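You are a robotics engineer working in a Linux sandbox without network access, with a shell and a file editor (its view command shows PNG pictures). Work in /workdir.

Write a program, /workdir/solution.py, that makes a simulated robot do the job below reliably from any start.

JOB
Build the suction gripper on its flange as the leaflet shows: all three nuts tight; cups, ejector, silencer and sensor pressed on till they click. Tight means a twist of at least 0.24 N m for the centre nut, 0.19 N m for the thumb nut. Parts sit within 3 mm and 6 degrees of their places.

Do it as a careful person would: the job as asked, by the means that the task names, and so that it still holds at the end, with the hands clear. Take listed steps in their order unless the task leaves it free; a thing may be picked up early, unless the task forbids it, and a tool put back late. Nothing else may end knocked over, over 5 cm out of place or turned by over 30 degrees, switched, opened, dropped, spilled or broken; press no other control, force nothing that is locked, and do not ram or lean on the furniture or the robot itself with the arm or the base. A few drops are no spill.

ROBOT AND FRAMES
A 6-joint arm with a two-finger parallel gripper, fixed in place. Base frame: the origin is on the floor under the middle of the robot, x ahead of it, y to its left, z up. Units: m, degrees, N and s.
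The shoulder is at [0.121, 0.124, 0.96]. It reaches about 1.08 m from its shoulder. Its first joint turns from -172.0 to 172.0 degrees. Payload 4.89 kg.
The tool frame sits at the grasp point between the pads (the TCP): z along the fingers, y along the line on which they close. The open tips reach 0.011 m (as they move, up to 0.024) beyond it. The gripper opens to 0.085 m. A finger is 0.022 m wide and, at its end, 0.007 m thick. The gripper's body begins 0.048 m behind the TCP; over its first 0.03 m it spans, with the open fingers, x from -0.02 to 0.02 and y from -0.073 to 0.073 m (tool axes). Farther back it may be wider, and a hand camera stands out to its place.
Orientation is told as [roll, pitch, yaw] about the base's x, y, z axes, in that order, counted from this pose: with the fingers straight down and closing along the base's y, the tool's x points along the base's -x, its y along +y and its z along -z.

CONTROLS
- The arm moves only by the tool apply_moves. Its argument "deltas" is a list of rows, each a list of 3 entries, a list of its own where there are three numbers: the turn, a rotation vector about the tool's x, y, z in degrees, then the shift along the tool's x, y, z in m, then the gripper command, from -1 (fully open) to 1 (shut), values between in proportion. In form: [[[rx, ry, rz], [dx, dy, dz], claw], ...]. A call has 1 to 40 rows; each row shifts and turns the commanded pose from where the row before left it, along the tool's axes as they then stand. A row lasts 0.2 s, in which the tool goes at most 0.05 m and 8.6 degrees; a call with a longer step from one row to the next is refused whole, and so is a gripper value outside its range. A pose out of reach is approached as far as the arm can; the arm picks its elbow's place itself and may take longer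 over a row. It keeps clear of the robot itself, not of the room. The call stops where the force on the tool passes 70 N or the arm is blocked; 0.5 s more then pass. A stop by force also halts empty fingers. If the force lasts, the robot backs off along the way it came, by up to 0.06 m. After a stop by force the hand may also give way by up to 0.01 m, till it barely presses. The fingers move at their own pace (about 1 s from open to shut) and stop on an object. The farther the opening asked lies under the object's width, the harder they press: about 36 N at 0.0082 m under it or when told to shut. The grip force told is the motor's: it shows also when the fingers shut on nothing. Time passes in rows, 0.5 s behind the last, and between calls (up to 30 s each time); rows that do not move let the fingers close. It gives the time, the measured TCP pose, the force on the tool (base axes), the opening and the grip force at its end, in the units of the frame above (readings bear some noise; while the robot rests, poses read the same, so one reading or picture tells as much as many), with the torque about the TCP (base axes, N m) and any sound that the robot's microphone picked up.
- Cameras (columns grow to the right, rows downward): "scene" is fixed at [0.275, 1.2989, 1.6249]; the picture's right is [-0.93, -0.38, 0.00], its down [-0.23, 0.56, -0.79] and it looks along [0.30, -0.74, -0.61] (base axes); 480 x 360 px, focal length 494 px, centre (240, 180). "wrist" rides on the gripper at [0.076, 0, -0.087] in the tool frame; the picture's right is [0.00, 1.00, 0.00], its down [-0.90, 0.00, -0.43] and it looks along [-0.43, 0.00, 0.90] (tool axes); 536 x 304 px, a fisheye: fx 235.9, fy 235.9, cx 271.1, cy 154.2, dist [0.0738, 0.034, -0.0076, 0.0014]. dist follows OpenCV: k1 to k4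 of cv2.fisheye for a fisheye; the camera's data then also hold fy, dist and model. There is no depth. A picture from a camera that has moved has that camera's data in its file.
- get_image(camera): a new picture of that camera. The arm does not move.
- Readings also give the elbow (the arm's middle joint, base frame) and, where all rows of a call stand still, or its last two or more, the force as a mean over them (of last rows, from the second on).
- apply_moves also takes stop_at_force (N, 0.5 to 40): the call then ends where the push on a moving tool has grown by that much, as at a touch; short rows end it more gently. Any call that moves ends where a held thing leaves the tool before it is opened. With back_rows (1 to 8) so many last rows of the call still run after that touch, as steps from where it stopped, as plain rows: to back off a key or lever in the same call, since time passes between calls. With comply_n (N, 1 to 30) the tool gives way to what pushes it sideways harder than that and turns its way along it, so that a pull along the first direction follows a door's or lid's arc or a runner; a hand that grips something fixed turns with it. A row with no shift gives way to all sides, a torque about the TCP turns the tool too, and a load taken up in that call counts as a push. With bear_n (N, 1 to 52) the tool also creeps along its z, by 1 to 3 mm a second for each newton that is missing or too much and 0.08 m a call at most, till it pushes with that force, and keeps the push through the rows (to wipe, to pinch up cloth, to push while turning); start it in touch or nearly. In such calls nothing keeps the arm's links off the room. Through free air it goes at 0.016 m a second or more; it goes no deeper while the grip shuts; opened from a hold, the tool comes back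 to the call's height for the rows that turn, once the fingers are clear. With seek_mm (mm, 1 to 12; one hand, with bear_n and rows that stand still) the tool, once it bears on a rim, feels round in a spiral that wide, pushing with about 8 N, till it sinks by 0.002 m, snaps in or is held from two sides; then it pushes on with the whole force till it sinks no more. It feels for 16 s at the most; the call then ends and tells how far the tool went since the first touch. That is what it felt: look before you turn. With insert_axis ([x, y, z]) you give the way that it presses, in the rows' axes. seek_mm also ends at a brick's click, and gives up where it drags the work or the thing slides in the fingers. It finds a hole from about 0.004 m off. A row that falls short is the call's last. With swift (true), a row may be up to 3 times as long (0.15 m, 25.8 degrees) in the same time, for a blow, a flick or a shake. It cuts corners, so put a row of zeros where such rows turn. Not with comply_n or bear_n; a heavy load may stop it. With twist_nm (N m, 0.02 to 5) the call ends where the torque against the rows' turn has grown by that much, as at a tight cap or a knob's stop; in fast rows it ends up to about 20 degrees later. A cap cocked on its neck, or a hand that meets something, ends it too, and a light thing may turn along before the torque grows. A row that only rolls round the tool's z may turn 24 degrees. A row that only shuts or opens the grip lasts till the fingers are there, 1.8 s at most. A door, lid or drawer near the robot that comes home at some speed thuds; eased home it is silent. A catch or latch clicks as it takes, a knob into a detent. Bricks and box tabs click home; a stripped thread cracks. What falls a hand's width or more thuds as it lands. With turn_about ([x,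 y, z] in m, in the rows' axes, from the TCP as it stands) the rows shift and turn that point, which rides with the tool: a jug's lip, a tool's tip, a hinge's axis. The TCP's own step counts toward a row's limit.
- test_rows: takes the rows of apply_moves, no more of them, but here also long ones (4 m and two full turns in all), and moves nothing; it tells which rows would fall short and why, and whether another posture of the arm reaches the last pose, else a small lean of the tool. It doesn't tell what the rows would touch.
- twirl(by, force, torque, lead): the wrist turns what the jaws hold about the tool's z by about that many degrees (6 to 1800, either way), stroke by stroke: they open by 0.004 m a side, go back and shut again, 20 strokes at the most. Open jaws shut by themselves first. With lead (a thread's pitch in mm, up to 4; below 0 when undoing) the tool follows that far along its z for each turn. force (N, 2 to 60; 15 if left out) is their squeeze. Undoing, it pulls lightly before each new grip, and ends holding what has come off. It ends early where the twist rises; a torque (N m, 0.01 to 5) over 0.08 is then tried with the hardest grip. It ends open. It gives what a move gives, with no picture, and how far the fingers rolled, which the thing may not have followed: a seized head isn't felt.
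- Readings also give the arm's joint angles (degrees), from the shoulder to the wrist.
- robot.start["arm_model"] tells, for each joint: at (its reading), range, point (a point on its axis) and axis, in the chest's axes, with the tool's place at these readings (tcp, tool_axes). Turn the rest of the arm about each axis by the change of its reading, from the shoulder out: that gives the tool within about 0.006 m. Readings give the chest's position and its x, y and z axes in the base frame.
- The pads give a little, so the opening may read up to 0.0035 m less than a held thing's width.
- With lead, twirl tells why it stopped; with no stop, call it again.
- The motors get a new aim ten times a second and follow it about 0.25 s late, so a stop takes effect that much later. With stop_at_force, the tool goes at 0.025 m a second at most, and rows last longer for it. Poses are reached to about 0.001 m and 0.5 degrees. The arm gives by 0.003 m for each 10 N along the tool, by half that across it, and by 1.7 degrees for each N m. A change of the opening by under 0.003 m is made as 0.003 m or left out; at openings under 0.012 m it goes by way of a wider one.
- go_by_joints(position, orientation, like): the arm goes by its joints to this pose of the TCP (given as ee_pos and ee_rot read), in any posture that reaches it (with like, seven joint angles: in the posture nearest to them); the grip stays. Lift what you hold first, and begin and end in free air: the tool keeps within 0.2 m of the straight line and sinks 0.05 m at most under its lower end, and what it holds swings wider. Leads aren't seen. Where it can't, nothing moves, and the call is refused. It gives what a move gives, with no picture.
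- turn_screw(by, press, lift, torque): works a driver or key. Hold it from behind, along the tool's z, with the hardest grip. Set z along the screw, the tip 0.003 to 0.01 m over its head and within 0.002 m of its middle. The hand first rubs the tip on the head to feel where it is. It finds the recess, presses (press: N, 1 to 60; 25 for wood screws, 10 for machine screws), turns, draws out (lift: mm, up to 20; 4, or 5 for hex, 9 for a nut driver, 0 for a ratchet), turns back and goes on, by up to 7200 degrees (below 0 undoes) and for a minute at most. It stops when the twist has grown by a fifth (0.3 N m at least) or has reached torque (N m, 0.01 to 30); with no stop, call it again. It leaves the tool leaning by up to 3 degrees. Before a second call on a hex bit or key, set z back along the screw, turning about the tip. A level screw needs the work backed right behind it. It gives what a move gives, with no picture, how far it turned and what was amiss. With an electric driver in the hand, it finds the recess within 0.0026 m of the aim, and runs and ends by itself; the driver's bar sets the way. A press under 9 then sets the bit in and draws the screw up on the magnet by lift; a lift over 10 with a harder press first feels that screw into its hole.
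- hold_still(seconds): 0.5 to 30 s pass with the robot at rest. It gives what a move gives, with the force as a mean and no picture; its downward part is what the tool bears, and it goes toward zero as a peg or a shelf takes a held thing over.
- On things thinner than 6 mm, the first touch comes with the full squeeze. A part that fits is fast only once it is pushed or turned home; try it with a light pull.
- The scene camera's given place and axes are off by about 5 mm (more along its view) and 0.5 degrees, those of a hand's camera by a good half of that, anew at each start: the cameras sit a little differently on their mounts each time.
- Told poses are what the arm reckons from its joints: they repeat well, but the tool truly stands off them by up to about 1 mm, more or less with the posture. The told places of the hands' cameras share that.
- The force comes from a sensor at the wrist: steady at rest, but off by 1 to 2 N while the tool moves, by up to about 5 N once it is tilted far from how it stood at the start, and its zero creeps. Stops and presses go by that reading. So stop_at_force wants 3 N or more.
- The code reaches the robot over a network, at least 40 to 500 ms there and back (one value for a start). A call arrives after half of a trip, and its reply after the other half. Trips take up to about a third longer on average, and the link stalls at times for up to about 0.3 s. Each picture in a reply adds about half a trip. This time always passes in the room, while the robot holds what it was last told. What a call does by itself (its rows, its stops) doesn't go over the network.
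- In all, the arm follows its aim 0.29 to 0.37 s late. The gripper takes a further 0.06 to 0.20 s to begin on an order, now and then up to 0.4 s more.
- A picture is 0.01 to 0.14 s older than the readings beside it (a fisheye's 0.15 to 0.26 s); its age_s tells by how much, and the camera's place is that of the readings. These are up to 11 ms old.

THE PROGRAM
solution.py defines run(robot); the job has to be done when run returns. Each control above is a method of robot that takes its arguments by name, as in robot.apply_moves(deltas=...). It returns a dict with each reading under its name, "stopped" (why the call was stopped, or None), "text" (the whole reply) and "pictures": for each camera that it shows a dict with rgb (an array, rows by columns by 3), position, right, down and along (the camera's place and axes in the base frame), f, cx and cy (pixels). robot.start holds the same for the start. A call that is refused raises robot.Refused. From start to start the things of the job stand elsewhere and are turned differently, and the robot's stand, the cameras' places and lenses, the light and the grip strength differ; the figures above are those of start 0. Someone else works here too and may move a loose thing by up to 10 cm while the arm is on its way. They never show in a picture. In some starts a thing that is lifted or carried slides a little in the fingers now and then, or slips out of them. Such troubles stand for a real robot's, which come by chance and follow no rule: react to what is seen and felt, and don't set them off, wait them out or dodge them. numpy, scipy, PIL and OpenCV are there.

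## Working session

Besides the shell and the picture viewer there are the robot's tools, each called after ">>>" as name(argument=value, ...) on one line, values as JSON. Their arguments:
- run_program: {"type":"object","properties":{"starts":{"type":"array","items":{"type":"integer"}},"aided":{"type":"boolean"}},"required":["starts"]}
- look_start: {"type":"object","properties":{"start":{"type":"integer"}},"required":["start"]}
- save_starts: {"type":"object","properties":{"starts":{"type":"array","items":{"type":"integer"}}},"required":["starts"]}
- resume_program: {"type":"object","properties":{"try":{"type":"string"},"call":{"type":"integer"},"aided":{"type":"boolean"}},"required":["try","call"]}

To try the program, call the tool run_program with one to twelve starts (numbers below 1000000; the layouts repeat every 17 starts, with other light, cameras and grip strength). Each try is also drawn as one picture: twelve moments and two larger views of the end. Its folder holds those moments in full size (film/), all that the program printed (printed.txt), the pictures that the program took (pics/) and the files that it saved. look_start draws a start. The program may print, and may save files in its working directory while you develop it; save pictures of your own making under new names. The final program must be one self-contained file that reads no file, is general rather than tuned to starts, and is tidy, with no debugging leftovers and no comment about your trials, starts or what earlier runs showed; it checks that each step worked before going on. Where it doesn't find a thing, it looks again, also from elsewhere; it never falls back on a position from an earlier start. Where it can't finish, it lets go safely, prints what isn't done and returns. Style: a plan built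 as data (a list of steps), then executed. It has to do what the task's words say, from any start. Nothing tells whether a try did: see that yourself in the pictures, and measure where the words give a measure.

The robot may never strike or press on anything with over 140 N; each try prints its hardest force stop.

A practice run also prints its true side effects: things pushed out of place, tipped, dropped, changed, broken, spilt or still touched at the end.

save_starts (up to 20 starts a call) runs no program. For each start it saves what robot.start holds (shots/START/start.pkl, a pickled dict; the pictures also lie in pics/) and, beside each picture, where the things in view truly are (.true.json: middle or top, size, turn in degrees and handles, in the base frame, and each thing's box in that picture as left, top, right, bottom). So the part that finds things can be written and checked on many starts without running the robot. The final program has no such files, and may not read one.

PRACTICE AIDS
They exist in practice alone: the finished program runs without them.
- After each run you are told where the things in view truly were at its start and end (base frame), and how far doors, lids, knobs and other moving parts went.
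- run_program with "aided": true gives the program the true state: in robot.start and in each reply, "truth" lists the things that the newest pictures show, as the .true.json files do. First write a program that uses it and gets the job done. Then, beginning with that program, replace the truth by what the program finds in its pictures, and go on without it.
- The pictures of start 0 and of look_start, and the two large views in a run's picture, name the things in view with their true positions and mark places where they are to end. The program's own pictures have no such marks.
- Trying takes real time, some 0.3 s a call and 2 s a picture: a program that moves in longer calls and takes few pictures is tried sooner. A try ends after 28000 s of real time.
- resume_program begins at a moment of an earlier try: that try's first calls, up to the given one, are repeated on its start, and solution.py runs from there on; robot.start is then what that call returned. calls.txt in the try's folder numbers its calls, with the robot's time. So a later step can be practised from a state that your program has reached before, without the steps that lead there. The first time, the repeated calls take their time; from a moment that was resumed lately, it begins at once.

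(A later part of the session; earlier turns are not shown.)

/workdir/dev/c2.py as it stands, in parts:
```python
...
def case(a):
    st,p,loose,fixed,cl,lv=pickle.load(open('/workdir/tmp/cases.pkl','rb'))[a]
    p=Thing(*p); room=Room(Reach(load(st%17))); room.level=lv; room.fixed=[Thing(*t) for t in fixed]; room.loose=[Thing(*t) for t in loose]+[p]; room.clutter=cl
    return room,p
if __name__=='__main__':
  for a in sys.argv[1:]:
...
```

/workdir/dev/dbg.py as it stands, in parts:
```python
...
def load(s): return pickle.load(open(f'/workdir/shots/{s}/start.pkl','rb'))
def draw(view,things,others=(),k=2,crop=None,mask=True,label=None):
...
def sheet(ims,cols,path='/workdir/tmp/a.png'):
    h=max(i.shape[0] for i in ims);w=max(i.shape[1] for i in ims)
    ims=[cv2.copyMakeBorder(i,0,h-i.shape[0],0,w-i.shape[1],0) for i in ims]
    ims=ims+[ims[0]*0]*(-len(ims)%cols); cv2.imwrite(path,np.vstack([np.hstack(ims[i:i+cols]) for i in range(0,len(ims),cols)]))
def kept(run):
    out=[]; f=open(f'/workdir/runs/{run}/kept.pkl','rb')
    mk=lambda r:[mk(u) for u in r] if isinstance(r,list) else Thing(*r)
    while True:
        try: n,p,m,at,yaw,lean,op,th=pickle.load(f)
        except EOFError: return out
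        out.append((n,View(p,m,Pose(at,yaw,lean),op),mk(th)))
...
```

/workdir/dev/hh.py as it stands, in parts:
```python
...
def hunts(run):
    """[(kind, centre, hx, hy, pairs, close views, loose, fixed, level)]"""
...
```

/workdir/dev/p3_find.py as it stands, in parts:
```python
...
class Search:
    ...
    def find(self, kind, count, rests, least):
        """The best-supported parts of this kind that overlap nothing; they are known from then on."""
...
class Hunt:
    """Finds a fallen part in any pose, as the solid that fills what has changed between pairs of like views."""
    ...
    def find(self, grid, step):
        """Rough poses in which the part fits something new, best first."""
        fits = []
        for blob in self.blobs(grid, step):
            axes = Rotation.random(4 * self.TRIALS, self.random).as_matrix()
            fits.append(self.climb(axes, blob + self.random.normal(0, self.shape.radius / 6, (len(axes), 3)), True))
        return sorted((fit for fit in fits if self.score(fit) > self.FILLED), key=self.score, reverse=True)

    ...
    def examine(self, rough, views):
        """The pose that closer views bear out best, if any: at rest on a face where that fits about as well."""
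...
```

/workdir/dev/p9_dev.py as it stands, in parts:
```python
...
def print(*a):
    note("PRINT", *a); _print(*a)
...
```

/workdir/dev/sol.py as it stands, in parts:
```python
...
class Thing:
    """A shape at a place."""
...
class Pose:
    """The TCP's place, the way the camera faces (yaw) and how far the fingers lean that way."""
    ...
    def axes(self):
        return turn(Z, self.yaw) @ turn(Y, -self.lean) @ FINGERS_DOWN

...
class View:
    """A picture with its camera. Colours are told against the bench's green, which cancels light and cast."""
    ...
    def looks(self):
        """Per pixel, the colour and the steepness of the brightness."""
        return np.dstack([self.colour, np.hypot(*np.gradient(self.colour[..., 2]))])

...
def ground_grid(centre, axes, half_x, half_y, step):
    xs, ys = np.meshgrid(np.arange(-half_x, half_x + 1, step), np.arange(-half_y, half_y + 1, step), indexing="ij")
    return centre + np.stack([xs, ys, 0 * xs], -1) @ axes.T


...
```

```bash
cd /workdir/dev; cat p3_find.py; cat hh.py dbg.py p9_dev.py
```

```text
# ------------------------------------------------------------ finding parts

def tipped(axis, *angles):
    return [turn(axis, angle) for angle in angles]


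@dataclass(frozen=True, eq=False)
class Grip:
    """A point of the part that comes between the pads, its width there, and the axis of closing (None: any)."""
    centre: tuple
    width: float
    across: np.ndarray = None
    leaning: bool = True    # whether it also serves for fingers that lean


@dataclass(frozen=True)
class Sort:
    """What is known of a kind of part."""
    paint: str              # the colour that tells it in pictures
    top: float              # the height of the face on which it is felt
    fallen: list            # how it can rest besides upright
    grips: list             # where to hold it; the first is the one to mount it with
    straddle: float = 0.0   # the opening at which the finger tips pass a stud that stands out of that face
    period: float = 360.0   # the turn after which it is the same
    alike: tuple = ()       # turns after which it looks nearly the same
    ends: tuple = (0,)      # turns about a level axis after which it is the same

    def look_alikes(self, thing):
        return [thing] + [thing.moved(0, spin) for spin in self.alike]


SORTS = {
    "beam": Sort("orange", BEAM_THICK, tipped(X, 90, -90, 180),
                 [Grip((x, 0, 9), 36, Y) for x in (0, -40, 40)] + [Grip((GROOVE_X, 0, 28), 6)],
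                 straddle=14),
    "cross arm": Sort("metal", ARM_THICK, tipped(Y, 90, 167, 180),
                      [Grip((0, y, 11), 22, X) for y in (0, -28, 28)] + [Grip((0, POST_Y * i, 31), 7) for i in SIDES],
                      straddle=13, period=180),
    "centre nut": Sort("black", 22, tipped(Y, 90, 180), [Grip((0, 0, 13), 36)], alike=(180 * X,)),
    "ejector": Sort("green", EJECTOR_TOP, tipped(Y, 90, 180) + tipped(X, 90),
                    [Grip((0, 0, 13), 28, Y), Grip((0, 0, 13), 32, X)], period=180, alike=(90 * Z,)),
    "cup": Sort("blue", 25, tipped(Y, 77.5, 180), [Grip((0, 0, 18), 30)]),
    "sensor": Sort("yellow", 50, tipped(Y, 90, 180), [Grip((0, 0, 35), 16)]),
    "silencer": Sort("brown", 25, tipped(Y, 97, 180), [Grip((0, 0, 12), 18)]),
    "thumb nut": Sort("metal", 16, tipped(Y, 90, 180), [Grip((0, 0, 10), 25)], alike=(180 * X,)),
    "sleeve": Sort("metal", 24, tipped(Y, 90), [Grip((0, 0, 15), 16), Grip((0, 0, 12), 24, Z)],
                   straddle=12, ends=(0, 180)),
    "pin": Sort("steel", 28, tipped(Y, 90),
                [Grip((0, 0, 22.5), 8, leaning=False), Grip((0, 0, 18.5), 8), Grip((0, 0, 14), 28, Z)],
                ends=(0, 180)),
}
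# The support that a new find needs, at first and as a last resort, and that of a part where it was seen before.
PLAUSIBLE, POSSIBLE, FAINT = 0.42, 0.28, 0.1
LEAFLET_LEAN = 30.0


def resting(kind, axes, level):
    """The part with these axes on the bench, its middle over the origin."""
    thing = Thing(kind, np.zeros(3), axes)
    return thing.moved(np.r_[-thing.middle[:2], level - thing.floor])


def overlap(a, b):
    if np.linalg.norm(a.middle - b.middle) > a.shape.radius + b.shape.radius:
        return False
    small, large = sorted((a, b), key=lambda thing: thing.shape.radius)
    return large.shape.depth(large.local(small.world(small.shape.points - 2 * small.shape.normals))).max() > -0.8


def showing(views, point, most=3, things=()):
    """The nearest views that show this point."""
    near = [view for view in views if view.unhidden(point[None], things)[0]]
    return sorted(near, key=lambda view: np.linalg.norm(view.eye - point))[:most]


def without(things, thing):
    return [other for other in things if other.kind != thing.kind or np.linalg.norm(other.middle - thing.middle) > 1]


def around(things, thing, margin=60):
    return [other for other in without(things, thing)
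            if apart(other.middle, thing.middle) < other.shape.radius + thing.shape.radius + margin]


def right_way_round(beam, views, others):
    """The beam's socket and nipple have the same outline from above, but only the nipple's top is yellow."""
    tops = beam.world([(SOCKET_X * side, 0, NIPPLE_TOP) for side in SIDES])
    lead = sum(np.diff(sample(view.colour, view.project(tops)) @ (-1, -1, 1))[0]
               for view in views if view.unhidden(tops, others).all())
    return beam.moved(0, 180 * Z) if lead < 0 else beam


def settled(thing, views, others):
    """The thing slid and turned on the bench till it fits, after its support."""
    thing = refine(thing, views, others, ON_BENCH, (5, 3, 2, 1.5))
    if thing.kind == "beam" and thing.upright:
        thing = right_way_round(thing, views, others)
    return support(thing, views, others), thing


class Search:
    """Looks for parts that rest on a patch of the bench; things that are known are blanked out of the views."""
    STEP = 2.5

    def __init__(self, views, known, axes, centre, half_x, half_y):
        self.views, self.known, self.axes, self.level = views, [], axes, centre[2]
        self.grid = ground_grid(centre, axes, half_x, half_y, self.STEP)
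        self.bare = [view.open for view in views]
        self.blank(known)
        self.clear = np.max([sample(view.open * (1 - view.foreign), view.project(self.grid))
                             * (apart(self.grid, view.eye) < 400) for view in views], axis=0)
        self.ground = self.outline()

    def outline(self):
        """The cells that are on the bench."""
        patches, _ = ndimage.label(ndimage.binary_opening(self.clear > 0.5, iterations=3))
        mask = np.zeros(patches.shape, np.uint8)
        if patches.any():
            cells = np.argwhere(patches == 1 + np.bincount(patches.ravel())[1:].argmax())
            cv2.fillConvexPoly(mask, cv2.convexHull(cells[:, ::-1].astype(np.int32)), 1)
        return ndimage.binary_erosion(mask, iterations=2)

    def blank(self, things):
        self.known += things
        self.bare = [bare * (1 - view.covered(things, 1)) for view, bare in zip(self.views, self.bare)]
        self.layers = {}

    def layer(self, paint, height):
        """How well the views agree that this paint is at this height over each cell."""
        if (paint, height) not in self.layers:
            total, weight, points = 0.0, 0.15, self.grid + height * Z
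            for view, bare in zip(self.views, self.bare):
                seen, match = np.moveaxis(sample(np.dstack([bare, view.paint(paint)]), view.project(points)), -1, 0)
                seen = seen * ramp(apart(points, view.eye), 420, 150)
                total, weight = total + seen * match, weight + seen
            self.layers[paint, height] = ((total / weight) ** 2).astype(np.float32)
        return self.layers[paint, height]

    def stencil(self, thing, solids, height):
        """The solids' section at this height, less a band round it."""
        half = self.STEP * np.ceil(thing.shape.radius / self.STEP + 4)
        cells = thing.local(ground_grid((self.level + height) * Z, self.axes, half, half, self.STEP))
        depth = np.max([solid.depth(cells) for solid in solids], axis=0)
        inside = depth > -0.5
        band = ndimage.binary_dilation(inside, iterations=4) & ~ndimage.binary_dilation(inside)
        return (inside / max(inside.sum(), 1) - 1.2 * band / max(band.sum(), 1)).astype(np.float32)

    def matches(self, thing, paint):
        """For each cell, how well the thing's solids of that paint would fit there."""
        solids = [solid for solid in thing.shape.solids if solid.paint == paint]
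        height = 2 * round((thing.world(np.concatenate([s.hull for s in solids]))[:, 2].mean() - self.level) / 2)
        return cv2.filter2D(self.layer(paint, height), -1, self.stencil(thing, solids, height),
                            borderType=cv2.BORDER_CONSTANT)

    def seeds(self, kind, axes, most):
        """Rough places of the part resting with these axes, with the range of its turn that is left open."""
        sort, model = SORTS[kind], resting(kind, axes, self.level)
        spun = model.shape.round and abs(axes[2, 2]) > 0.9
        step = 360.0 if spun else min(15.0, 600 / model.shape.radius)
        turned = [model.moved(0, yaw * Z) for yaw in spread(0, sort.period if model.upright else 360, step)]
        paints = set(model.shape.paints) if model.shape.round and not spun else [sort.paint]
        scores = np.array([sum(self.matches(thing, paint) for paint in paints) for thing in turned])
        best = scores.max(0) * self.ground
        peaks = np.argwhere((best == ndimage.maximum_filter(best, 7)) & (best > 0.08))
        for i, j in sorted(peaks, key=lambda cell: -best[tuple(cell)])[:most]:
            seed = turned[scores[:, i, j].argmax()].moved(self.grid[i, j] * (1, 1, 0))
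            for alike in sort.look_alikes(seed) if model.upright or spun else (seed, seed.moved(0, 180 * Z)):
                yield alike, (0,) if spun else np.linspace(-step, step, 7)

    def fitted(self, seed, yaws):
        others = around(self.known, seed)
        views = showing(self.views, seed.middle, things=others)
        return settled(align(seed, views, others, 6, 1.5, yaws), views, others)

    def find(self, kind, count, rests, least):
        """The best-supported parts of this kind that overlap nothing; they are known from then on."""
        if count < 1:
            return []
        most = count + round(4 + 150 / SHAPES[kind].radius)
        fits = [self.fitted(*seed) for axes in rests for seed in self.seeds(kind, axes, most)]
        found = []
        for score, thing in sorted(fits, key=lambda fit: -fit[0]):
            if score > least and len(found) < count and not any(overlap(thing, other) for other in self.known):
                found.append(thing)
                self.blank([thing])
        return found

    def leaflet(self):
        """The leaflet, by the straight front of the patch of bench that it hides behind the flange."""
        cells = ground_grid(np.zeros(3), np.eye(3), 250, 100, self.STEP)
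        behind = (self.grid - self.grid.mean((0, 1))) @ self.axes[:, 1] > 0
        trials = []
        for yaw in range(-24, 25, 2):
            x, y, _ = np.moveaxis(cells @ turn(Z, yaw), -1, 0)
            inside = (abs(x) < 212) & (y > 0) & (y < 25)
            band = (abs(x) < 240) & (y > -20) & (y < 25) & ~inside
            score = behind * cv2.filter2D(self.clear, -1, (band / band.sum() - inside / inside.sum()))
            trials.append((score.max(), yaw, self.grid.reshape(-1, 3)[score.argmax()]))
        _, yaw, foot = max(trials, key=lambda trial: trial[0])
        sheet = Thing("leaflet", foot, self.axes @ turn(Z, yaw) @ turn(X, -LEAFLET_LEAN))
        sheet = refine(sheet, showing(self.views, foot, 4), [], ON_BENCH, (6, 4, 3, 2), pivot=foot)
        self.blank([sheet])
        return sheet

    def clutter(self):
        """Points on whatever else stands in the patch, taken to be as high as a low tray."""
        strange = np.max([sample(view.open * view.foreign * (1 - view.covered(self.known, 5)), view.project(self.grid))
                          * (apart(self.grid, view.eye) < 400) for view in self.views], axis=0)
        cells = ndimage.binary_opening((strange > 0.5) & (self.clear < 0.3), iterations=1)
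        rim = cells & ~ndimage.binary_erosion(cells)
        rim[::3, ::3] = cells[::3, ::3]
        return np.concatenate([self.grid[rim] + height * Z for height in (4, 11, 18, 25)])


class Hunt:
    """Finds a fallen part in any pose, as the solid that fills what has changed between pairs of like views."""
    TRIALS, FILLED, BORNE_OUT = 600, 0.15, 0.09

    def __init__(self, kind, pairs, fixed, loose, level):
        self.kind, self.shape, self.paint, self.level = kind, SHAPES[kind], SORTS[kind].paint, level
        self.known, self.random = fixed + loose, np.random.default_rng(0)
        confusing = loose + [thing for thing in fixed if thing.kind in SORTS and SORTS[thing.kind].paint == self.paint]
        self.pairs = [(old, new, new.open * (1 - new.covered(confusing, 1)), new.depths(self.known))
                      for old, new in pairs]

    def filled(self, points, paint):
        """From 0 to 1: how well the views agree that something new with this paint is at these points."""
        total, weight = 0.0, 0.7
        for old, new, bare, depths in self.pairs:
            uv, distance = new.project(points), np.linalg.norm(points - new.eye, axis=-1)
            behind = sample(depths, uv) - distance
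            seen = sample(bare, uv) * (behind > -2) * ramp(distance, 560, 300)
            match = sample(new.paint(paint, off_bench=True), uv) * np.where(behind < 100, 1, sample(new.foreign, uv))
            total += seen * match * old.differs(points, sample(new.looks, uv))
            weight += seen
        return (total / weight) ** 2 * (points[..., 2] > self.level - 0.5)

    def scores(self, axes, middles):
        """For many poses: how well the part is filled, less how much is filled round it."""
        shape, total, count = self.shape, 0.0, 0
        for paint in set(shape.paints):
            which = np.flatnonzero(shape.paints == paint)
            most = 40 + round(shape.radius) if paint == self.paint else 14
            which = np.random.default_rng(0).permutation(which)[:most]
            for out, worth in ((-1.0, 1.0), (4.0, -0.6)):
                points = shape.points[which] + out * shape.normals[which] - shape.middle
                total += worth * self.filled(points @ axes.swapaxes(1, 2) + middles[:, None], paint).sum(1)
            count += len(which)
        return total / count

    def score(self, thing):
        return self.scores(thing.axes[None], thing.middle[None])[0]

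    def climb(self, axes, middles, free):
        """The best pose that comes of shaking these poses ever more gently: freely, or else on their face."""
        sizes = np.ptp(self.shape.points, axis=0)
        levers = np.sqrt((sizes ** 2).sum() - sizes ** 2)
        scales = np.array([[np.maximum(5, sizes / 10)], [1000 / np.maximum(40, levers)]])
        ways = np.ones((2, 1, 3)) if free else np.array([[X + Y], [Z]])
        for shake in np.geomspace(1, 0.05, 14):
            best = np.argsort(-self.scores(axes, middles))[:self.TRIALS // (10 if free else 40)].repeat(10)
            shakes = self.random.normal(0, shake, (2, len(best), 3)) * scales
            shakes[:, ::10] = 0
            shifts, twists = np.einsum("nij,knj->kni", axes[best], shakes) * ways
            axes, middles = turn(twists) @ axes[best], middles[best] + shifts
        return Thing(self.kind, middles[0] - axes[0] @ self.shape.middle, axes[0])

    def blobs(self, grid, step, most=4):
        """The middles of the largest changes over this patch of the bench."""
        heights = np.arange(3, 110, step)
        mass = np.dstack([self.filled(grid + height * Z, self.paint) ** 2 for height in heights])
        mass = ndimage.gaussian_filter(mass, min(self.shape.radius / 3, 20) / step, mode="constant")
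        peaks = np.argwhere((mass == ndimage.maximum_filter(mass, 9)) & (mass > 0.1 * mass.max()))
        return [grid[i, j] + heights[k] * Z for i, j, k in sorted(peaks, key=lambda cell: -mass[tuple(cell)])[:most]]

    def find(self, grid, step):
        """Rough poses in which the part fits something new, best first."""
        fits = []
        for blob in self.blobs(grid, step):
            axes = Rotation.random(4 * self.TRIALS, self.random).as_matrix()
            fits.append(self.climb(axes, blob + self.random.normal(0, self.shape.radius / 6, (len(axes), 3)), True))
        return sorted((fit for fit in fits if self.score(fit) > self.FILLED), key=self.score, reverse=True)

    def floor_under(self, point):
        tops = np.concatenate([thing.points[thing.shape.normals[:, 2] > 0.9] for thing in self.known])
        return tops[(apart(tops, point) < 5) & (tops[:, 2] < point[2]), 2].max(initial=self.level)

    def examine(self, rough, views):
        """The pose that closer views bear out best, if any: at rest on a face where that fits about as well."""
        others, options = around(self.known, rough), []
        length = rough.axes[:, np.ptp(self.shape.points, axis=0).argmax()]
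        for flip, roll in product((0 * X, X), [0]) if self.shape.round else product((0 * X, Z), range(0, 360, 30)):
            fit = rough.moved(0, 180 * rough.axes @ flip).moved(0, roll * length)
            fit = align(fit, views, others, self.shape.radius / 8, self.shape.radius / 64)
            fit = refine(fit, views, others, IN_SPACE, (6, 4, 3, 2, 1.5))
            options.append((self.score(fit) * support(fit, views, others) * (fit.floor > self.level - 3), fit))
        for axes in (np.eye(3), *SORTS[self.kind].fallen):
            middle = resting(self.kind, axes, self.floor_under(rough.middle)).middle + rough.middle * (1, 1, 0)
            yaws = turn(np.outer(np.arange(0, 360, 2), Z))
            rest = self.climb(yaws @ axes, np.tile(middle, (len(yaws), 1)), False)
            for end in range(0, 360, 180 if self.shape.round or self.shape.radius > 40 else 90):
                seed = rest.moved(0, end * Z)
                if self.score(seed) > 0.5 * self.score(rough):
                    score, fit = settled(align(seed, views, others, 4, 1, (-12, -6, -2, 0, 2, 6, 12)), views, others)
                    options.append((1.5 * self.score(fit) * score, fit))
        merit, best = max(options, key=lambda option: option[0])
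        return best if merit > self.BORNE_OUT else None
from dbg import *
import re
def hunts(run):
    """[(kind, centre, hx, hy, pairs, close views, loose, fixed, level)]"""
    L=looks(run); lines=open(f'/workdir/runs/{run}/log.txt').read().splitlines(); out=[]
    t0=next(float(l.split()[0]) for l in lines if ' flange <' in l)
    first=[l for l in L if l[0]<=t0+.6]; mount=next(l for l in L if l[0]>t0+.6)[1].mount
    for l in L: l[1].mount=mount
    for i,line in enumerate(lines):
        m=re.match(r'(\d+)\s+HUNT (.*) \[(.*)\] (\d+) (\d+)',line)
        if not m: continue
        a=float(m[1]); nxt=[x for x in lines[i+1:] if 'rough' in x]
        if not nxt: continue
        b=float(nxt[0].split()[0]); ex=[x for x in lines[i+1:i+4] if 'examined' in x]
        mine=[l for l in L if a+.6<l[0]]
        n=0; pairs=[]
        for l in mine:
            o=min(first,key=lambda f:np.linalg.norm(f[1].eye-l[1].eye))
            if np.linalg.norm(o[1].eye-l[1].eye)>3 or l[0]>b+.6: break
            pairs.append((o[1],l[1])); st=l
        close=[l[1] for l in mine[len(pairs):len(pairs)+3]] if ex else []
        out.append((m[2],np.array(eval(m[3])),float(m[4]),float(m[5]),pairs,close,st[2],st[3],st[5]))
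    return out
import sys,pickle,glob,json,time,os
sys.path.insert(0,'/workdir/dev')
src=''.join(open(f).read() for f in sorted(glob.glob('/workdir/dev/p[0-8]_*.py')))
open('/workdir/dev/sol.py','w').write(src)
from sol import *
def load(s): return pickle.load(open(f'/workdir/shots/{s}/start.pkl','rb'))
def draw(view,things,others=(),k=2,crop=None,mask=True,label=None):
    im=np.array(view.picture['rgb'])[...,::-1].copy()
    if mask: im[view.open<1]=im[view.open<1]*.7+np.array([50,0,0])
    x0=y0=0
    if crop is not None:
        c,h=crop; x0,y0=int(c[0]-h),int(c[1]-h); im=cv2.getRectSubPix(im,(2*h,2*h),(x0+h-.5,y0+h-.5))
    im=cv2.resize(im,None,fx=k,fy=k,interpolation=cv2.INTER_CUBIC)
    for t in things:
        P,n=view.outline(t,[o for o in others if o is not t])
        for p in view.project(P): cv2.circle(im,(int(round((p[0]-x0+.5)*k-.5)),int(round((p[1]-y0+.5)*k-.5))),1 if k>2.5 else 0,(0,0,255) if t.kind!='beam' else (255,255,0),-1)
    if label: cv2.putText(im,label,(3,14),0,.45,(0,255,255),1)
    return im
def sheet(ims,cols,path='/workdir/tmp/a.png'):
    h=max(i.shape[0] for i in ims);w=max(i.shape[1] for i in ims)
    ims=[cv2.copyMakeBorder(i,0,h-i.shape[0],0,w-i.shape[1],0) for i in ims]
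    ims=ims+[ims[0]*0]*(-len(ims)%cols); cv2.imwrite(path,np.vstack([np.hstack(ims[i:i+cols]) for i in range(0,len(ims),cols)]))
def kept(run):
    out=[]; f=open(f'/workdir/runs/{run}/kept.pkl','rb')
    mk=lambda r:[mk(u) for u in r] if isinstance(r,list) else Thing(*r)
    while True:
        try: n,p,m,at,yaw,lean,op,th=pickle.load(f)
        except EOFError: return out
        out.append((n,View(p,m,Pose(at,yaw,lean),op),mk(th)))
def pics(run,mount):
    out=[]
    for j in sorted(glob.glob(f'/workdir/runs/{run}/pics/*wrist.json')):
        p=json.load(open(j)); p['rgb']=cv2.imread(j[:-4]+'png')[...,::-1]; out.append(p)
    return out

def looks(run):
    out=[]; f=open(f'/workdir/runs/{run}/kept.pkl','rb')
    mk=lambda r:[mk(u) for u in r] if isinstance(r,list) else Thing(*r)
    while True:
        try: t,p,m,at,yaw,lean,op,th,cl,lv=pickle.load(f)
        except EOFError: return out
        out.append((t,View(p,m,Pose(at,yaw,lean),op),*mk(th),cl,lv))


import pickle as _pickle, functools as _ft, traceback as _tb
_now = [0.0]
def _fmt(x):
    if isinstance(x, np.ndarray): return np.array2string(np.round(x, 1), separator=",").replace(" ", "")
    if isinstance(x, float): return f"{x:.2f}"
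    if isinstance(x, Thing): return f"<{x.kind} {_fmt(x.origin)} t{x.tilt}>"
    if isinstance(x, Step): return x.title
    if isinstance(x, Pose): return f"<P {_fmt(x.at)} y{x.yaw:.0f} L{x.lean:.0f}>"
    if isinstance(x, Grasp): return f"<G L{x.pose.lean:.0f} c{x.cost:.0f}{' SIDE' * (x.entry is not x.pose)}>"
    return str(x)
def note(*a):
    with open("log.txt", "a") as o: o.write(f"{_now[0]:.0f} " + " ".join(map(_fmt, a)) + "\n")
def _wrap(cls, name, before=None, after=None):
    f = getattr(cls, name)
    @_ft.wraps(f)
    def g(self, *a, **k):
        if before: before(self, *a, **k)
        r = f(self, *a, **k)
        if after: after(self, r, *a, **k)
        return r
    setattr(cls, name, g)
def _read(self, r, reply):
    _now[0] = reply["time_s"]; self.reply = reply
    if reply.get("heard"): note("    heard", reply["heard"])
    s = reply.get("stopped")
    if s and not any(k in s for k in ("it sank and bears", "changed by as much", "rose to the torque")): note("    stopped", s[:150])
def _called(self, r, control, free=False, **k):
    if control == "twirl" or "bear_n" in k:
        note("   ", control if control == "twirl" else "seek" if "seek_mm" in k else f"bear{k['bear_n']}", self.at - self._was, "w", self.opening, "F", np.array(self.reply["ft_force"]), self.reply.get("fingers rolled", ""), (r or "")[:30])
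def _keep(self, view, *a, **k):
    raw = lambda t: [raw(u) for u in t] if isinstance(t, list) else (t.kind, t.origin.copy(), t.axes.copy())
    with open("kept.pkl", "ab") as o:
        _pickle.dump((_now[0], view.picture, view.mount.copy(), view.tool.at, view.tool.yaw, view.tool.lean, view.opening, raw([self.room.loose, self.room.fixed]), self.room.clutter, self.room.level), o)
    self._view = view
_wrap(Hand, "read", after=_read)
_wrap(Hand, "call", before=lambda s, *a, **k: setattr(s, "_was", s.at), after=_called)
_wrap(Hand, "look_from", after=_keep)
_wrap(Hand, "grip", after=lambda s, r, p, g: note("  grip", p.kind, g, "w", s.opening, "off", s.local(g.pose.at)))
_wrap(Hand, "set_down", before=lambda s, p: note("  set_down", s.load.kind, p))
_wrap(Hand, "recover", before=lambda s: note("  RECOVER", s.load))
_wrap(Room, "lose", before=lambda s, p: note("  LOSE", p))
_wrap(Scout, "get_bearings", after=lambda s, r: note("flange", s.room.flange, s.hand.mount, {k: s.missing(k) for k in SORTS if s.missing(k)}))
_wrap(Scout, "confirm", before=lambda s, p: setattr(s, "_o", p.origin.copy()), after=lambda s, r, p: note("  confirm", p.kind, r, *((r.origin - s._o, support(r, [s.hand._view], around(s.room.things, r))) if r else ())))
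_wrap(Scout, "search_round", before=lambda s, p: note("  LOOK ROUND", p))
_wrap(Scout, "hunt", before=lambda s, k, c, *a, **kw: note("  HUNT", k, c, *a))
_wrap(Hunt, "find", after=lambda s, r, *a: note("  rough", *[x for q in r for x in (q.middle, q.tilt, s.score(q))]))
_wrap(Hunt, "examine", after=lambda s, r, *a: note("  examined", r and r.middle, r and r.tilt))
_wrap(Hand, "shove", before=lambda s, *a: note("  SHOVE", *a))
_wrap(Scout, "survey", before=lambda s, *a: note("  survey", *a))
_wrap(Scout, "measure", before=lambda s, p: setattr(s, "_o", (p.origin.copy(), p.yaw)), after=lambda s, r, p: note("  measure", p.kind, p.origin - s._o[0], p.yaw - s._o[1]))
_wrap(Fitter, "carry_out", before=lambda s, st: note("STEP", st))
_wrap(Fitter, "lower", after=lambda s, r, st, seat: note("  lowered", s.hand.held.origin - seat.origin, "w", s.hand.opening))
_wrap(Fitter, "feel", after=lambda s, r, st, seat, **k: note("  feel", st.kind, r, k or ""))
_wrap(Fitter, "undo", before=lambda s, st, p: note("  UNDO", p))
_print = print
def print(*a):
    note("PRINT", *a); _print(*a)
_persist = Fitter.persist
def _p(self, *a):
    try: return _persist(self, *a)
    except GiveUp: raise
    except Exception: note("CRASH", _tb.format_exc()); raise
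Fitter.persist = _p
import resource as _res
_wrap(Fitter, "leave", after=lambda s, r: note("END rss", _res.getrusage(0).ru_maxrss // 1000))
```

```bash
cd /workdir/dev; cat p5_hand.py; head -c 6000 ../runs/025_start77/log.txt
```

```text
# ------------------------------------------------------------------ the hand

class Hand:
    """Speaks to the robot. It keeps track of the pose that it was last told, of its load and of what was heard."""

    def __init__(self, robot, room):
        self.robot, self.room = robot, room
        self.mount = np.zeros(6)
        self.asked = FULL_OPENING
        self.load = self.grasp = None
        self.heard = ""
        self.read(robot.start)
        self.aim_at, self.aim_axes = self.at, self.axes

    def read(self, reply):
        self.at = 1e3 * np.array(reply["ee_pos"], float)
        self.axes = Rotation.from_euler("xyz", reply["ee_rot"], degrees=True).as_matrix() @ FINGERS_DOWN
        self.opening = 1e3 * reply["gripper_width"]
        self.heard += f" {reply.get('heard') or ''}"
        joints = reply["joint angles"]
        self.pose = Pose.of(self.at, self.axes, joints[0] - joints[-1])

    @property
    def claw(self):
        return 1 - 2 * self.asked / FULL_OPENING

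    @property
    def aim(self):
        return Pose.of(self.aim_at, self.aim_axes, self.pose.yaw)

    @property
    def clicked(self):
        return "snap" in self.heard or "click" in self.heard

    @property
    def held(self):
        return self.load.carried_by(self)

    @property
    def fingers(self):
        """The space that the fingers may take up on a way."""
        return FINGER_SWEEP if self.load is None else finger_blocks(round(self.opening))

    def world(self, p):
        return np.asarray(p, float) @ self.axes.T + self.at

    def local(self, p):
        return (p - self.at) @ self.axes

    def call(self, control, free=False, **arguments):
        """Runs a control and tells why it stopped, if it did. Readings scatter, so a free move only nudges the aim."""
        try:
            reply = getattr(self.robot, control)(**arguments)
        except self.robot.Refused as refusal:
            self.aim_at, self.aim_axes = self.at, self.axes
            raise Trouble(f"a move was refused: {refusal}") from refusal
        self.read(reply)
        gain = 0.5 if free and not reply["stopped"] and np.linalg.norm(self.at - self.aim_at) < 1.5 else 1.0
        twist = Rotation.from_matrix(self.axes @ self.aim_axes.T).as_rotvec(degrees=True)
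        self.aim_at = self.aim_at + gain * (self.at - self.aim_at)
        self.aim_axes = turn(twist, 0.6 * gain if free and np.linalg.norm(twist) < 2 else 1.0) @ self.aim_axes
        if self.load is not None and not self.fits(self.grasp.grip):
            fallen, self.load = self.held, None
            self.room.lose(fallen)
            raise Trouble(f"the {fallen.kind} slipped out of the fingers")
        return reply["stopped"]

    def fits(self, grip):
        """Whether the opening is that of this grip; soft parts give."""
        return 0.65 * grip.width - 1 < self.opening < grip.width + 2.5

    def row_to(self, pose):
        spin = Rotation.from_matrix(self.aim_axes.T @ pose.axes).as_rotvec(degrees=True)
        shift = (pose.at - self.aim_at) @ self.aim_axes
        self.aim_at, self.aim_axes = pose.at, pose.axes
        return [spin.tolist(), (shift / 1e3).tolist(), self.claw]

    def roll(self, angles, **options):
        """A row for each turn about the fingers' axis."""
        rows = [[[0.0, 0.0, angle], [0.0] * 3, self.claw] for angle in angles]
        return self.call("apply_moves", free=not options, deltas=rows, **options)

    def rest(self, rows, **options):
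        return self.roll([0.0] * rows, **options)

    def move(self, *path, step=45.0, **options):
        """Goes through the poses in straight lines, and tells why it stopped, if it did."""
        poses = []
        for a, b in zip((self.pose,) + path, path):
            poses += poses[-1:] + a.steps_to(b, step)
        for first in range(0, len(poses), 40):
            rows = [self.row_to(pose) for pose in poses[first:first + 40]]
            stopped = self.call("apply_moves", free=True, deltas=rows, **options)
            if stopped:
                return stopped
        return None

    def travel(self, goal):
        stopped = self.move(*self.room.route(self.pose, goal, self.fingers, self.load))
        if stopped:
            raise Trouble(f"the way was cut short: {stopped}")

    def hover(self, pose):
        return self.room.hover(pose, self.fingers, self.load)

    def rise(self, **options):
        stopped = self.move(self.hover(self.pose), step=20, **options)
        if stopped:
            raise Trouble(f"rising was cut short: {stopped}")

    def touch(self, pose, beyond=4.0):
        """Goes down to a pose where a touch is due, gently at the end; tells whether there was one."""
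        return bool(self.move(pose.shifted(4 * Z), step=5, stop_at_force=5)
                    or self.move(pose.shifted(-beyond * Z), step=1.5, stop_at_force=4))

    def ask_opening(self, opening):
        """The fingers go there during the next move."""
        self.asked = float(np.clip(opening, 0, FULL_OPENING))

    def await_fingers(self):
        if abs(self.opening - self.asked) > 2.5:
            self.rest(4)

    def set_opening(self, opening):
        self.ask_opening(opening)
        self.rest(1)

    def look(self, target, distance, yaw, **aim):
        return self.look_from(self.room.viewpoint(target, distance, yaw, **aim))

    def look_from(self, pose):
        """A picture is older than its readings, so the arm rests a moment before it."""
        self.ask_opening(FULL_OPENING)
        self.travel(pose)
        self.rest(1)
        picture = self.robot.get_image(camera="wrist")["pictures"]["wrist"]
        return View(picture, self.mount, self.pose, round(self.opening))

    def overview(self):
        return View(self.robot.get_image(camera="scene")["pictures"]["scene"])

    def grip(self, part, grasp):
        """Closes the fingers on the part, which they bring to the middle and square to the pads."""
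        self.ask_opening(grasp.opening)
        self.travel(self.hover(grasp.entry))
        self.await_fingers()
        way = [grasp.pose] if grasp.entry is grasp.pose else [grasp.entry, grasp.pose]
        if self.move(*way, step=5, stop_at_force=6) and np.linalg.norm(self.at - grasp.pose.at) > 2:
            self.room.tried.append(grasp.pose)
            self.room.lose(part)
            self.move(replace(grasp.entry, at=np.r_[grasp.entry.at[:2], self.at[2] + 3]), step=10)
            raise Trouble(f"the fingers met something at the {part.kind}")
        self.set_opening(0)
        self.grasp = grasp
        self.room.loose = without(self.room.loose, part)
        if not self.fits(grasp.grip):
            self.room.tried.append(grasp.pose)
            self.room.lose(part)
            self.set_opening(grasp.opening)
            self.move(grasp.entry, step=10)
            raise Trouble(f"the {part.kind} was not between the fingers")
        load = part.seen_from(self)
        load = load.moved(-load.world(grasp.grip.centre)[1] * Y)
        if grasp.grip.across is not None:
            skew = wrap(90 - bearing(load.axes @ grasp.grip.across), 180)
            load = load.moved(0, skew * Z, load.world(grasp.grip.centre))
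        if load.shape.round and part.upright:
            load = load.moved(0, load.axes[:, 2] * bearing(X @ load.axes))
        self.load = load

    def take(self, part, grasp):
        self.grip(part, grasp)
        if grasp.entry is not grasp.pose:
            self.move(grasp.entry, step=5)
        self.rise()

    def shove(self, entry, start, end):
        """Pushes with the shut finger tips, and comes back the same way."""
        self.room.tried.append(start)
        self.set_opening(0)
        self.travel(self.hover(entry))
        if not self.move(entry, start, step=8, stop_at_force=6):
            self.move(end, step=4, stop_at_force=8)
            self.move(start, step=10)
        self.move(entry, step=10)
        self.rise()

    def let_go(self):
        self.load = None
        self.set_opening(self.grasp.opening)
        self.rise()

    def set_down(self, pose):
        self.travel(self.hover(pose))
        self.touch(pose)
        put = self.held
        self.room.loose.append(resting(put.kind, put.axes, self.room.level).moved(put.middle * (1, 1, 0)))
        self.let_go()

    def recover(self):
        """Leaves the hand clear and empty: what it holds goes back on the bench."""
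        self.rest(4)
        if self.load is None:
            self.set_opening(max(self.asked, self.opening + 6))
            self.rise()
            return
        self.rise(stop_at_force=25)
        room, held = self.room, self.held
        puts = by_cost(room.setting_down(self.load, held.axes, self.grasp.opening, room.free_spots(held),
                                         room.obstacles()))
        self.set_down(puts[0][1] if puts else self.grasp.entry)
34   survey
79 flange <flange [583.7,335.8,740.4] t0> [3.8,-1.8,1.2,-0.2,0.3,0.2] {}
79 STEP left pin
97   confirm pin <pin [543.1,-50.3,740.] t0> [0.2,0.3,0.] 0.57
105   grip pin <G L0 c0> w 8.00 off [0.1,-0.1,0.3]
122     seek [0.3,-2.1,-14.1] w 8.00 F [-0.1,-0.6,0.5]  stopped in row 3: it sank and 
122   lowered [1.6,-1.8,-0.5] w 8.00
133   feel pin 0.10 
133 STEP right pin
138   confirm pin <pin [781.7,-25.,740.] t0> [0.4,0.5,0.] 0.47
146   grip pin <G L0 c0> w 8.00 off [0.1,0.1,0.2]
163     seek [1.9,-2.,-14.5] w 8.00 F [-0.1,-0.3,1.]  stopped in row 3: it sank and 
163   lowered [1.7,-2.6,-0.9] w 8.00
174   feel pin -0.10 
174 STEP beam
180   confirm cup <cup [649.4,438.,740.4] t0> [-0.1,0.,0.] 0.76
189   grip cup <G L0 c0> w 24.30 off [0.7,0.3,1.4]
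191   set_down cup <P [723.7,295.8,776.8] y11 L0>
193     stopped stopped in row 4: the held thing left the tool; the commanded pose is now the measured one
193   LOSE <cup [716.4,308.1,798.5] t1>
193 PRINT beam: the cup slipped out of the fingers
193   RECOVER None
198   HUNT cup [716.4,308.,740.4] 200 200
235   rough [667.5,409.3,751.5] 78 0.58
256   examined [667.2,408.8,752.2] 78
266   confirm cup <cup [674.6,399.7,749.4] t78> [-0.4,0.3,0.] 0.52
277   LOSE <cup [674.6,399.7,749.4] t78>
279 PRINT beam: the fingers met something at the cup
279   RECOVER None
284   HUNT cup [666.6,409.,740.4] 200 200
322   rough [667.5,409.9,751.5] 80 0.57
343   examined [667.1,408.9,752.2] 78
353   confirm cup <cup [675.1,399.7,749.4] t78> [0.1,0.2,0.] 0.58
364   LOSE <cup [675.1,399.7,749.4] t78>
365 PRINT beam: the fingers met something at the cup
365   RECOVER None
370   HUNT cup [667.,408.9,740.4] 200 200
408   rough [667.5,409.,751.3] 82 0.58
430   examined [667.1,408.8,752.2] 78
443   confirm cup <cup [674.6,399.5,749.4] t78> [-0.4,0.,0.] 0.54
453   grip cup <G L0 c38> w 24.90 off [-0.8,0.5,4.]
455   set_down cup <P [718.4,294.8,771.7] y10 L-0>
472   confirm beam <beam [715.2,479.7,740.4] t0> [0.,0.2,0.] 0.64
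480   grip beam <G L0 c1> w 35.90 off [0.1,-0.9,0.7]
484     stopped stopped in row 5: the held thing left the tool; the commanded pose is now the measured one
484   LOSE <beam [587.4,339.6,837.2] t0>
484 PRINT beam: the beam slipped out of the fingers
484   RECOVER None
498   feel beam None 
506   confirm cup <cup [735.7,298.6,749.6] t78> [-0.1,0.5,0.] 0.50
518   grip cup <G L16 c13> w 24.30 off [0.1,0.4,0.5]
520   set_down cup <P [740.3,403.,764.7] y101 L-62>
533   HUNT beam [587.4,339.5,740.4] 200 200
572   rough [689.,407.1,760.8] 73 0.51 [673.1,406.6,755.1] 111 0.49
614   examined [684.9,407.1,758.4] 90
640   confirm centre nut None
640   SHOVE <P [636.8,455.1,841.5] y45 L0> <P [636.8,455.1,766.5] y45 L0> <P [657.4,434.6,766.5] y45 L0>
666   LOSE <beam [668.2,406.7,758.4] t90>
666   HUNT beam [684.9,407.1,740.4] 200 200
704   rough [690.8,406.7,761.] 73 0.49 [673.9,406.3,755.3] 109 0.49
745   examined [686.3,406.7,758.4] 90
745   SHOVE <P [639.5,519.4,841.5] y23 L0> <P [639.5,519.4,766.5] y23 L0> <P [650.6,492.6,766.5] y23 L0>
795   LOSE <beam [669.5,406.4,758.4] t90>
795   HUNT beam [686.3,406.7,740.4] 200 200
831   rough [689.9,407.2,761.1] 73 0.50 [690.,407.9,761.] 72 0.50 [690.5,406.,760.5] 74 0.49
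878   examined [686.3,406.8,758.4] 90
878   SHOVE <P [617.3,475.8,833.7] y135 L-30> <P [643.8,449.3,768.8] y135 L-30> <P [664.3,428.8,768.8] y135 L-30>
928   LOSE <beam [669.6,406.6,758.4] t90>
928   HUNT beam [686.3,406.8,740.4] 200 200
968   rough [702.3,396.9,760.9] 73 0.38
997   examined [697.6,397.7,758.4] 90
997   SHOVE <P [697.7,251.7,841.5] y0 L0> <P [697.7,251.7,766.5] y0 L0> <P [697.7,310.7,766.5] y0 L0>
1046   LOSE <beam [680.9,398.1,758.4] t90>
1046   HUNT beam [697.6,397.7,740.4] 200 200
1084   rough [697.3,450.,761.] 71 0.36 [698.1,450.6,762.1] 66 0.35 [679.3,451.7,755.8] 107 0.35
1130   examined [696.1,449.3,758.4] 90
1130   SHOVE <P [650.9,558.3,841.5] y23 L0> <P [650.9,558.3,766.5] y23 L0> <P [662.,531.5,766.5] y23 L0>
1177   LOSE <beam [679.4,449.4,758.4] t90>
1177   HUNT beam [696.1,449.3,740.4] 200 200
1211   rough [701.3,450.8,760.9] 73 0.33 [699.1,450.1,760.8] 80 0.32 [680.,448.7,755.8] 108 0.32
1258   examined [696.1,449.4,758.4] 90
1258   SHOVE <P [606.6,498.9,825.4] y23 L40> <P [651.1,517.4,767.9] y23 L40> <P [662.2,490.6,767.9] y23 L40>
1305   LOSE <beam [679.3,449.5,758.4] t90>
1305 PRINT beam: the beam could not be set down for a good grip
1305   RECOVER None
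1317   confirm sleeve <sleeve [574.4,538.2,740.4] t0> [0.2,0.1,0.] 0.48
1330   grip sleeve <G L0 c11> w 14.80 off [0.6,0.6,0.7]
1332   set_down sleeve <P [579.2,589.9,774.6] y36 L0>
1337     stopped stopped in row 9: the held thing left the tool; the commanded pose is now the measured one
1337   LOSE <sleeve [573.6,585.6,772.1] t0>
1337 PRINT beam: the sleeve slipped out of the fingers
1337   RECOVER None
1342   HUNT sleeve [573.7,585.6,740.4] 200 200
1374   rough [639.7,640.8,748.2] 92 0.61 [628.8,640.3,812.] 153 0.22
1398   examined [639.7,640.3,748.4] 90
1398   HUNT beam [696.1,449.4,740.4] 200 200
1436   rough [704.2,450.,760.6] 75 0.31 [701.4,448.3,760.] 83 0.31 [701.4,448.8,759.5] 83 0.30
1479   examined [699.1,447.2,758.4] 90
1479   SHOVE <P [656.9,548.8,841.5] y23 L0> <P [656.9,548.8,766.5] y23 L0> <P [668.,522.,766.5] y23 L0>
1525   LOSE <beam [682.3,447.8,758.4] t90>
1525   HUNT beam [699.1,447.2,740.4] 200 200
1558   rough [704.6,448.3,760.9] 73 0.31 [698.8,446.9,762.4] 65 0.29 [682.8,423.,757.7] 97 0.29
1605   examined [699.,447.2,758.4] 90
1605   SHOVE <P [699.,301.2,841.5] y0 L0> <P [699.,301.2,766.5] y0 L0> <P [699.,330.2,766.5] y0 L0>
1653   LOSE <beam [682.2,447.9,758.4] t90>
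1653   HUNT beam [699.,447.2,740.4] 200 200
1687   rough [680.7,472.,755.5] 109 0.30 [680.3,473.1,756.2] 110 0.29
1726   examined [681.4,469.2,758.4] 90
1726   SHOVE <P [655.4,532.,841.5] y23 L0> <P [655.4,532.,766.5] y23 L0> <P [666.5,505.2,766.5] y23 L0>
1771   LOSE <beam [698.1,468.5,758.4] t90>
1771   HUNT beam [681.4,469.2,740.4] 200 200
1806   rough [680.5,471.
```

```bash
cd /workdir/dev; cat > c5.py <<'E'
from hh import *
import pickle
out=pickle.load(open('/workdir/tmp/cases.pkl','rb'))
run='025_start77'
H=[h for h in hunts(run) if h[0]=='beam']
ims=[]
for name,i in (('b0',0),('b1',5),('b2',len(H)-1)):
    kind,c,hx,hy,pairs,close,loose,fixed,lv=H[i]
    h=Hunt(kind,pairs,fixed,loose,lv); ps=h.find(ground_grid(c,fixed[0].axes,min(hx,200),min(hy,200),3.5),3.5); p=h.examine(ps[0],close) or ps[0]
    raw=lambda t:(t.kind,t.origin,t.axes)
    out[name]=(77,raw(p),[raw(t) for t in loose],[raw(t) for t in fixed],looks(run)[40][4],lv)
    print(name,p.middle,p.axes.round(2))
    ims+=[draw(v,[p],[],k=1,mask=False,label=name) for v in close]
pickle.dump(out,open('/workdir/tmp/cases.pkl','wb'))
sheet(ims,3)
E
time python c5.py; python c2.py b0 b1 b2
```

```text
bash: 14502 Killed                     python c5.py

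real	7m14.127s
user	0m47.340s
sys	1m59.187s
Traceback (most recent call last):
  File "/workdir/dev/c2.py", line 8, in <module>
    room,p=case(a); F=room.flange
           ~~~~^^^
  File "/workdir/dev/c2.py", line 3, in case
    st,p,loose,fixed,cl,lv=pickle.load(open('/workdir/tmp/cases.pkl','rb'))[a]
                           ~~~~~~~~~~~~~~~~~~~~~~~~~~~~~~~~~~~~~~~~~~~~~~~~^^^
KeyError: 'b0'
```

View /workdir/tmp/a.png

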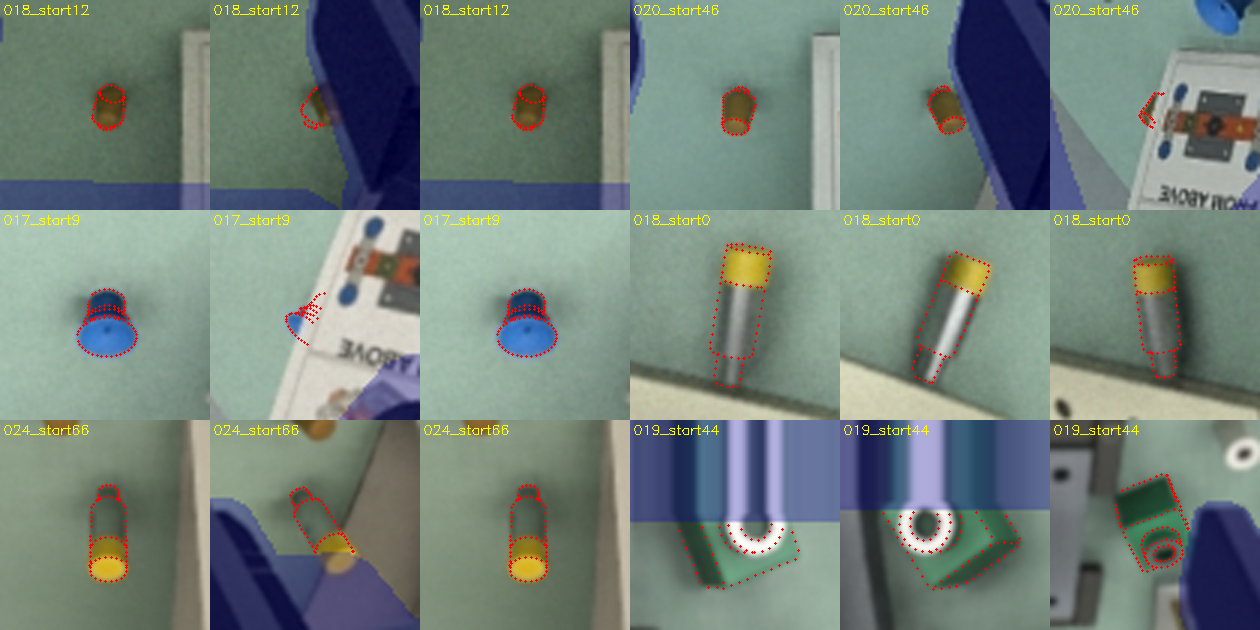

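```bash
cd /workdir/dev; cat > c5.py <<'E'
from dbg import *
import pickle
out=pickle.load(open('/workdir/tmp/cases.pkl','rb'))
run='025_start77'
def raws(run,spans):
    f=open(f'/workdir/runs/{run}/kept.pkl','rb'); out=[]
    while True:
        try: r=pickle.load(f)
        except EOFError: return out
        if any(a<=r[0]<=b for a,b in spans): out.append(r)
mk=lambda r:[mk(u) for u in r] if isinstance(r,list) else Thing(*r)
def hunt_at(run,t0,a,b,c):
    first=raws(run,[(0,t0+.6)]); mine=raws(run,[(a+.6,b+.6)]); close=raws(run,[(b+.7,c+.6)])
    m=mine[0][2]; V=lambda r:View(r[1],m,Pose(*r[3:6]),r[6])
    pairs=[(V(min(first,key=lambda f:np.linalg.norm(f[3]-r[3])+abs(f[4]-r[4]))),V(r)) for r in mine]
    loose,fixed=mk(mine[-1][7])
    return pairs,[V(r) for r in close],loose,fixed,mine[-1][8],mine[-1][9]
if __name__=='__main__':
  ims=[]
  for name,ts,c in (('b0',(533,572,614),(587.4,339.5,740.4)),('b1',(1046,1084,1130),(697.6,397.7,740.4))):
    pairs,close,loose,fixed,cl,lv=hunt_at(run,79,*ts)
    h=Hunt('beam',pairs,fixed,loose,lv); ps=h.find(ground_grid(np.array(c),fixed[0].axes,200,200,3.5),3.5); p=h.examine(ps[0],close) or ps[0]
    raw=lambda t:(t.kind,t.origin,t.axes)
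    out[name]=(77,raw(p),[raw(t) for t in loose],[raw(t) for t in fixed],cl,lv)
    print(name,p.middle,p.axes.round(2))
    ims+=[draw(v,[p],[],k=1,mask=False,label=name) for v in close]
  pickle.dump(out,open('/workdir/tmp/cases.pkl','wb'))
  sheet(ims,3)
E
time timeout 500 python c5.py; python c2.py b0 b1
```

```text
b0 [684.94396187 407.05898313 758.41063368] [[-0.02 -0.    1.  ]
 [ 1.   -0.    0.02]
 [ 0.    1.    0.  ]]
b1 [696.11933051 449.2651707  758.41063368] [[ 0.01 -0.    1.  ]
 [ 1.    0.   -0.01]
 [ 0.    1.    0.  ]]
b0 [-71. 101.  18.] [-0.02  1.    0.  ] False
   90 (16, 91, 0, (105.0, 0, 28), array([38., 40.]), array([38., 40.]), np.float64(3.8))
   90 (18, 271, 0, (105.0, 0, 28), array([38., 40.]), array([38., 40.]), np.float64(3.8))
None
b1 [-113.  112.   18.] [0.01 1.   0.  ] False
   90 (16, 90, 0, (105.0, 0, 28), array([40., 40.]), array([40., 40.]), np.float64(3.8))
   90 (18, 270, 0, (105.0, 0, 28), array([40., 40.]), array([40., 40.]), np.float64(3.8))
None
real	1m7.328s
user	1m8.841s
sys	0m2.896s
```

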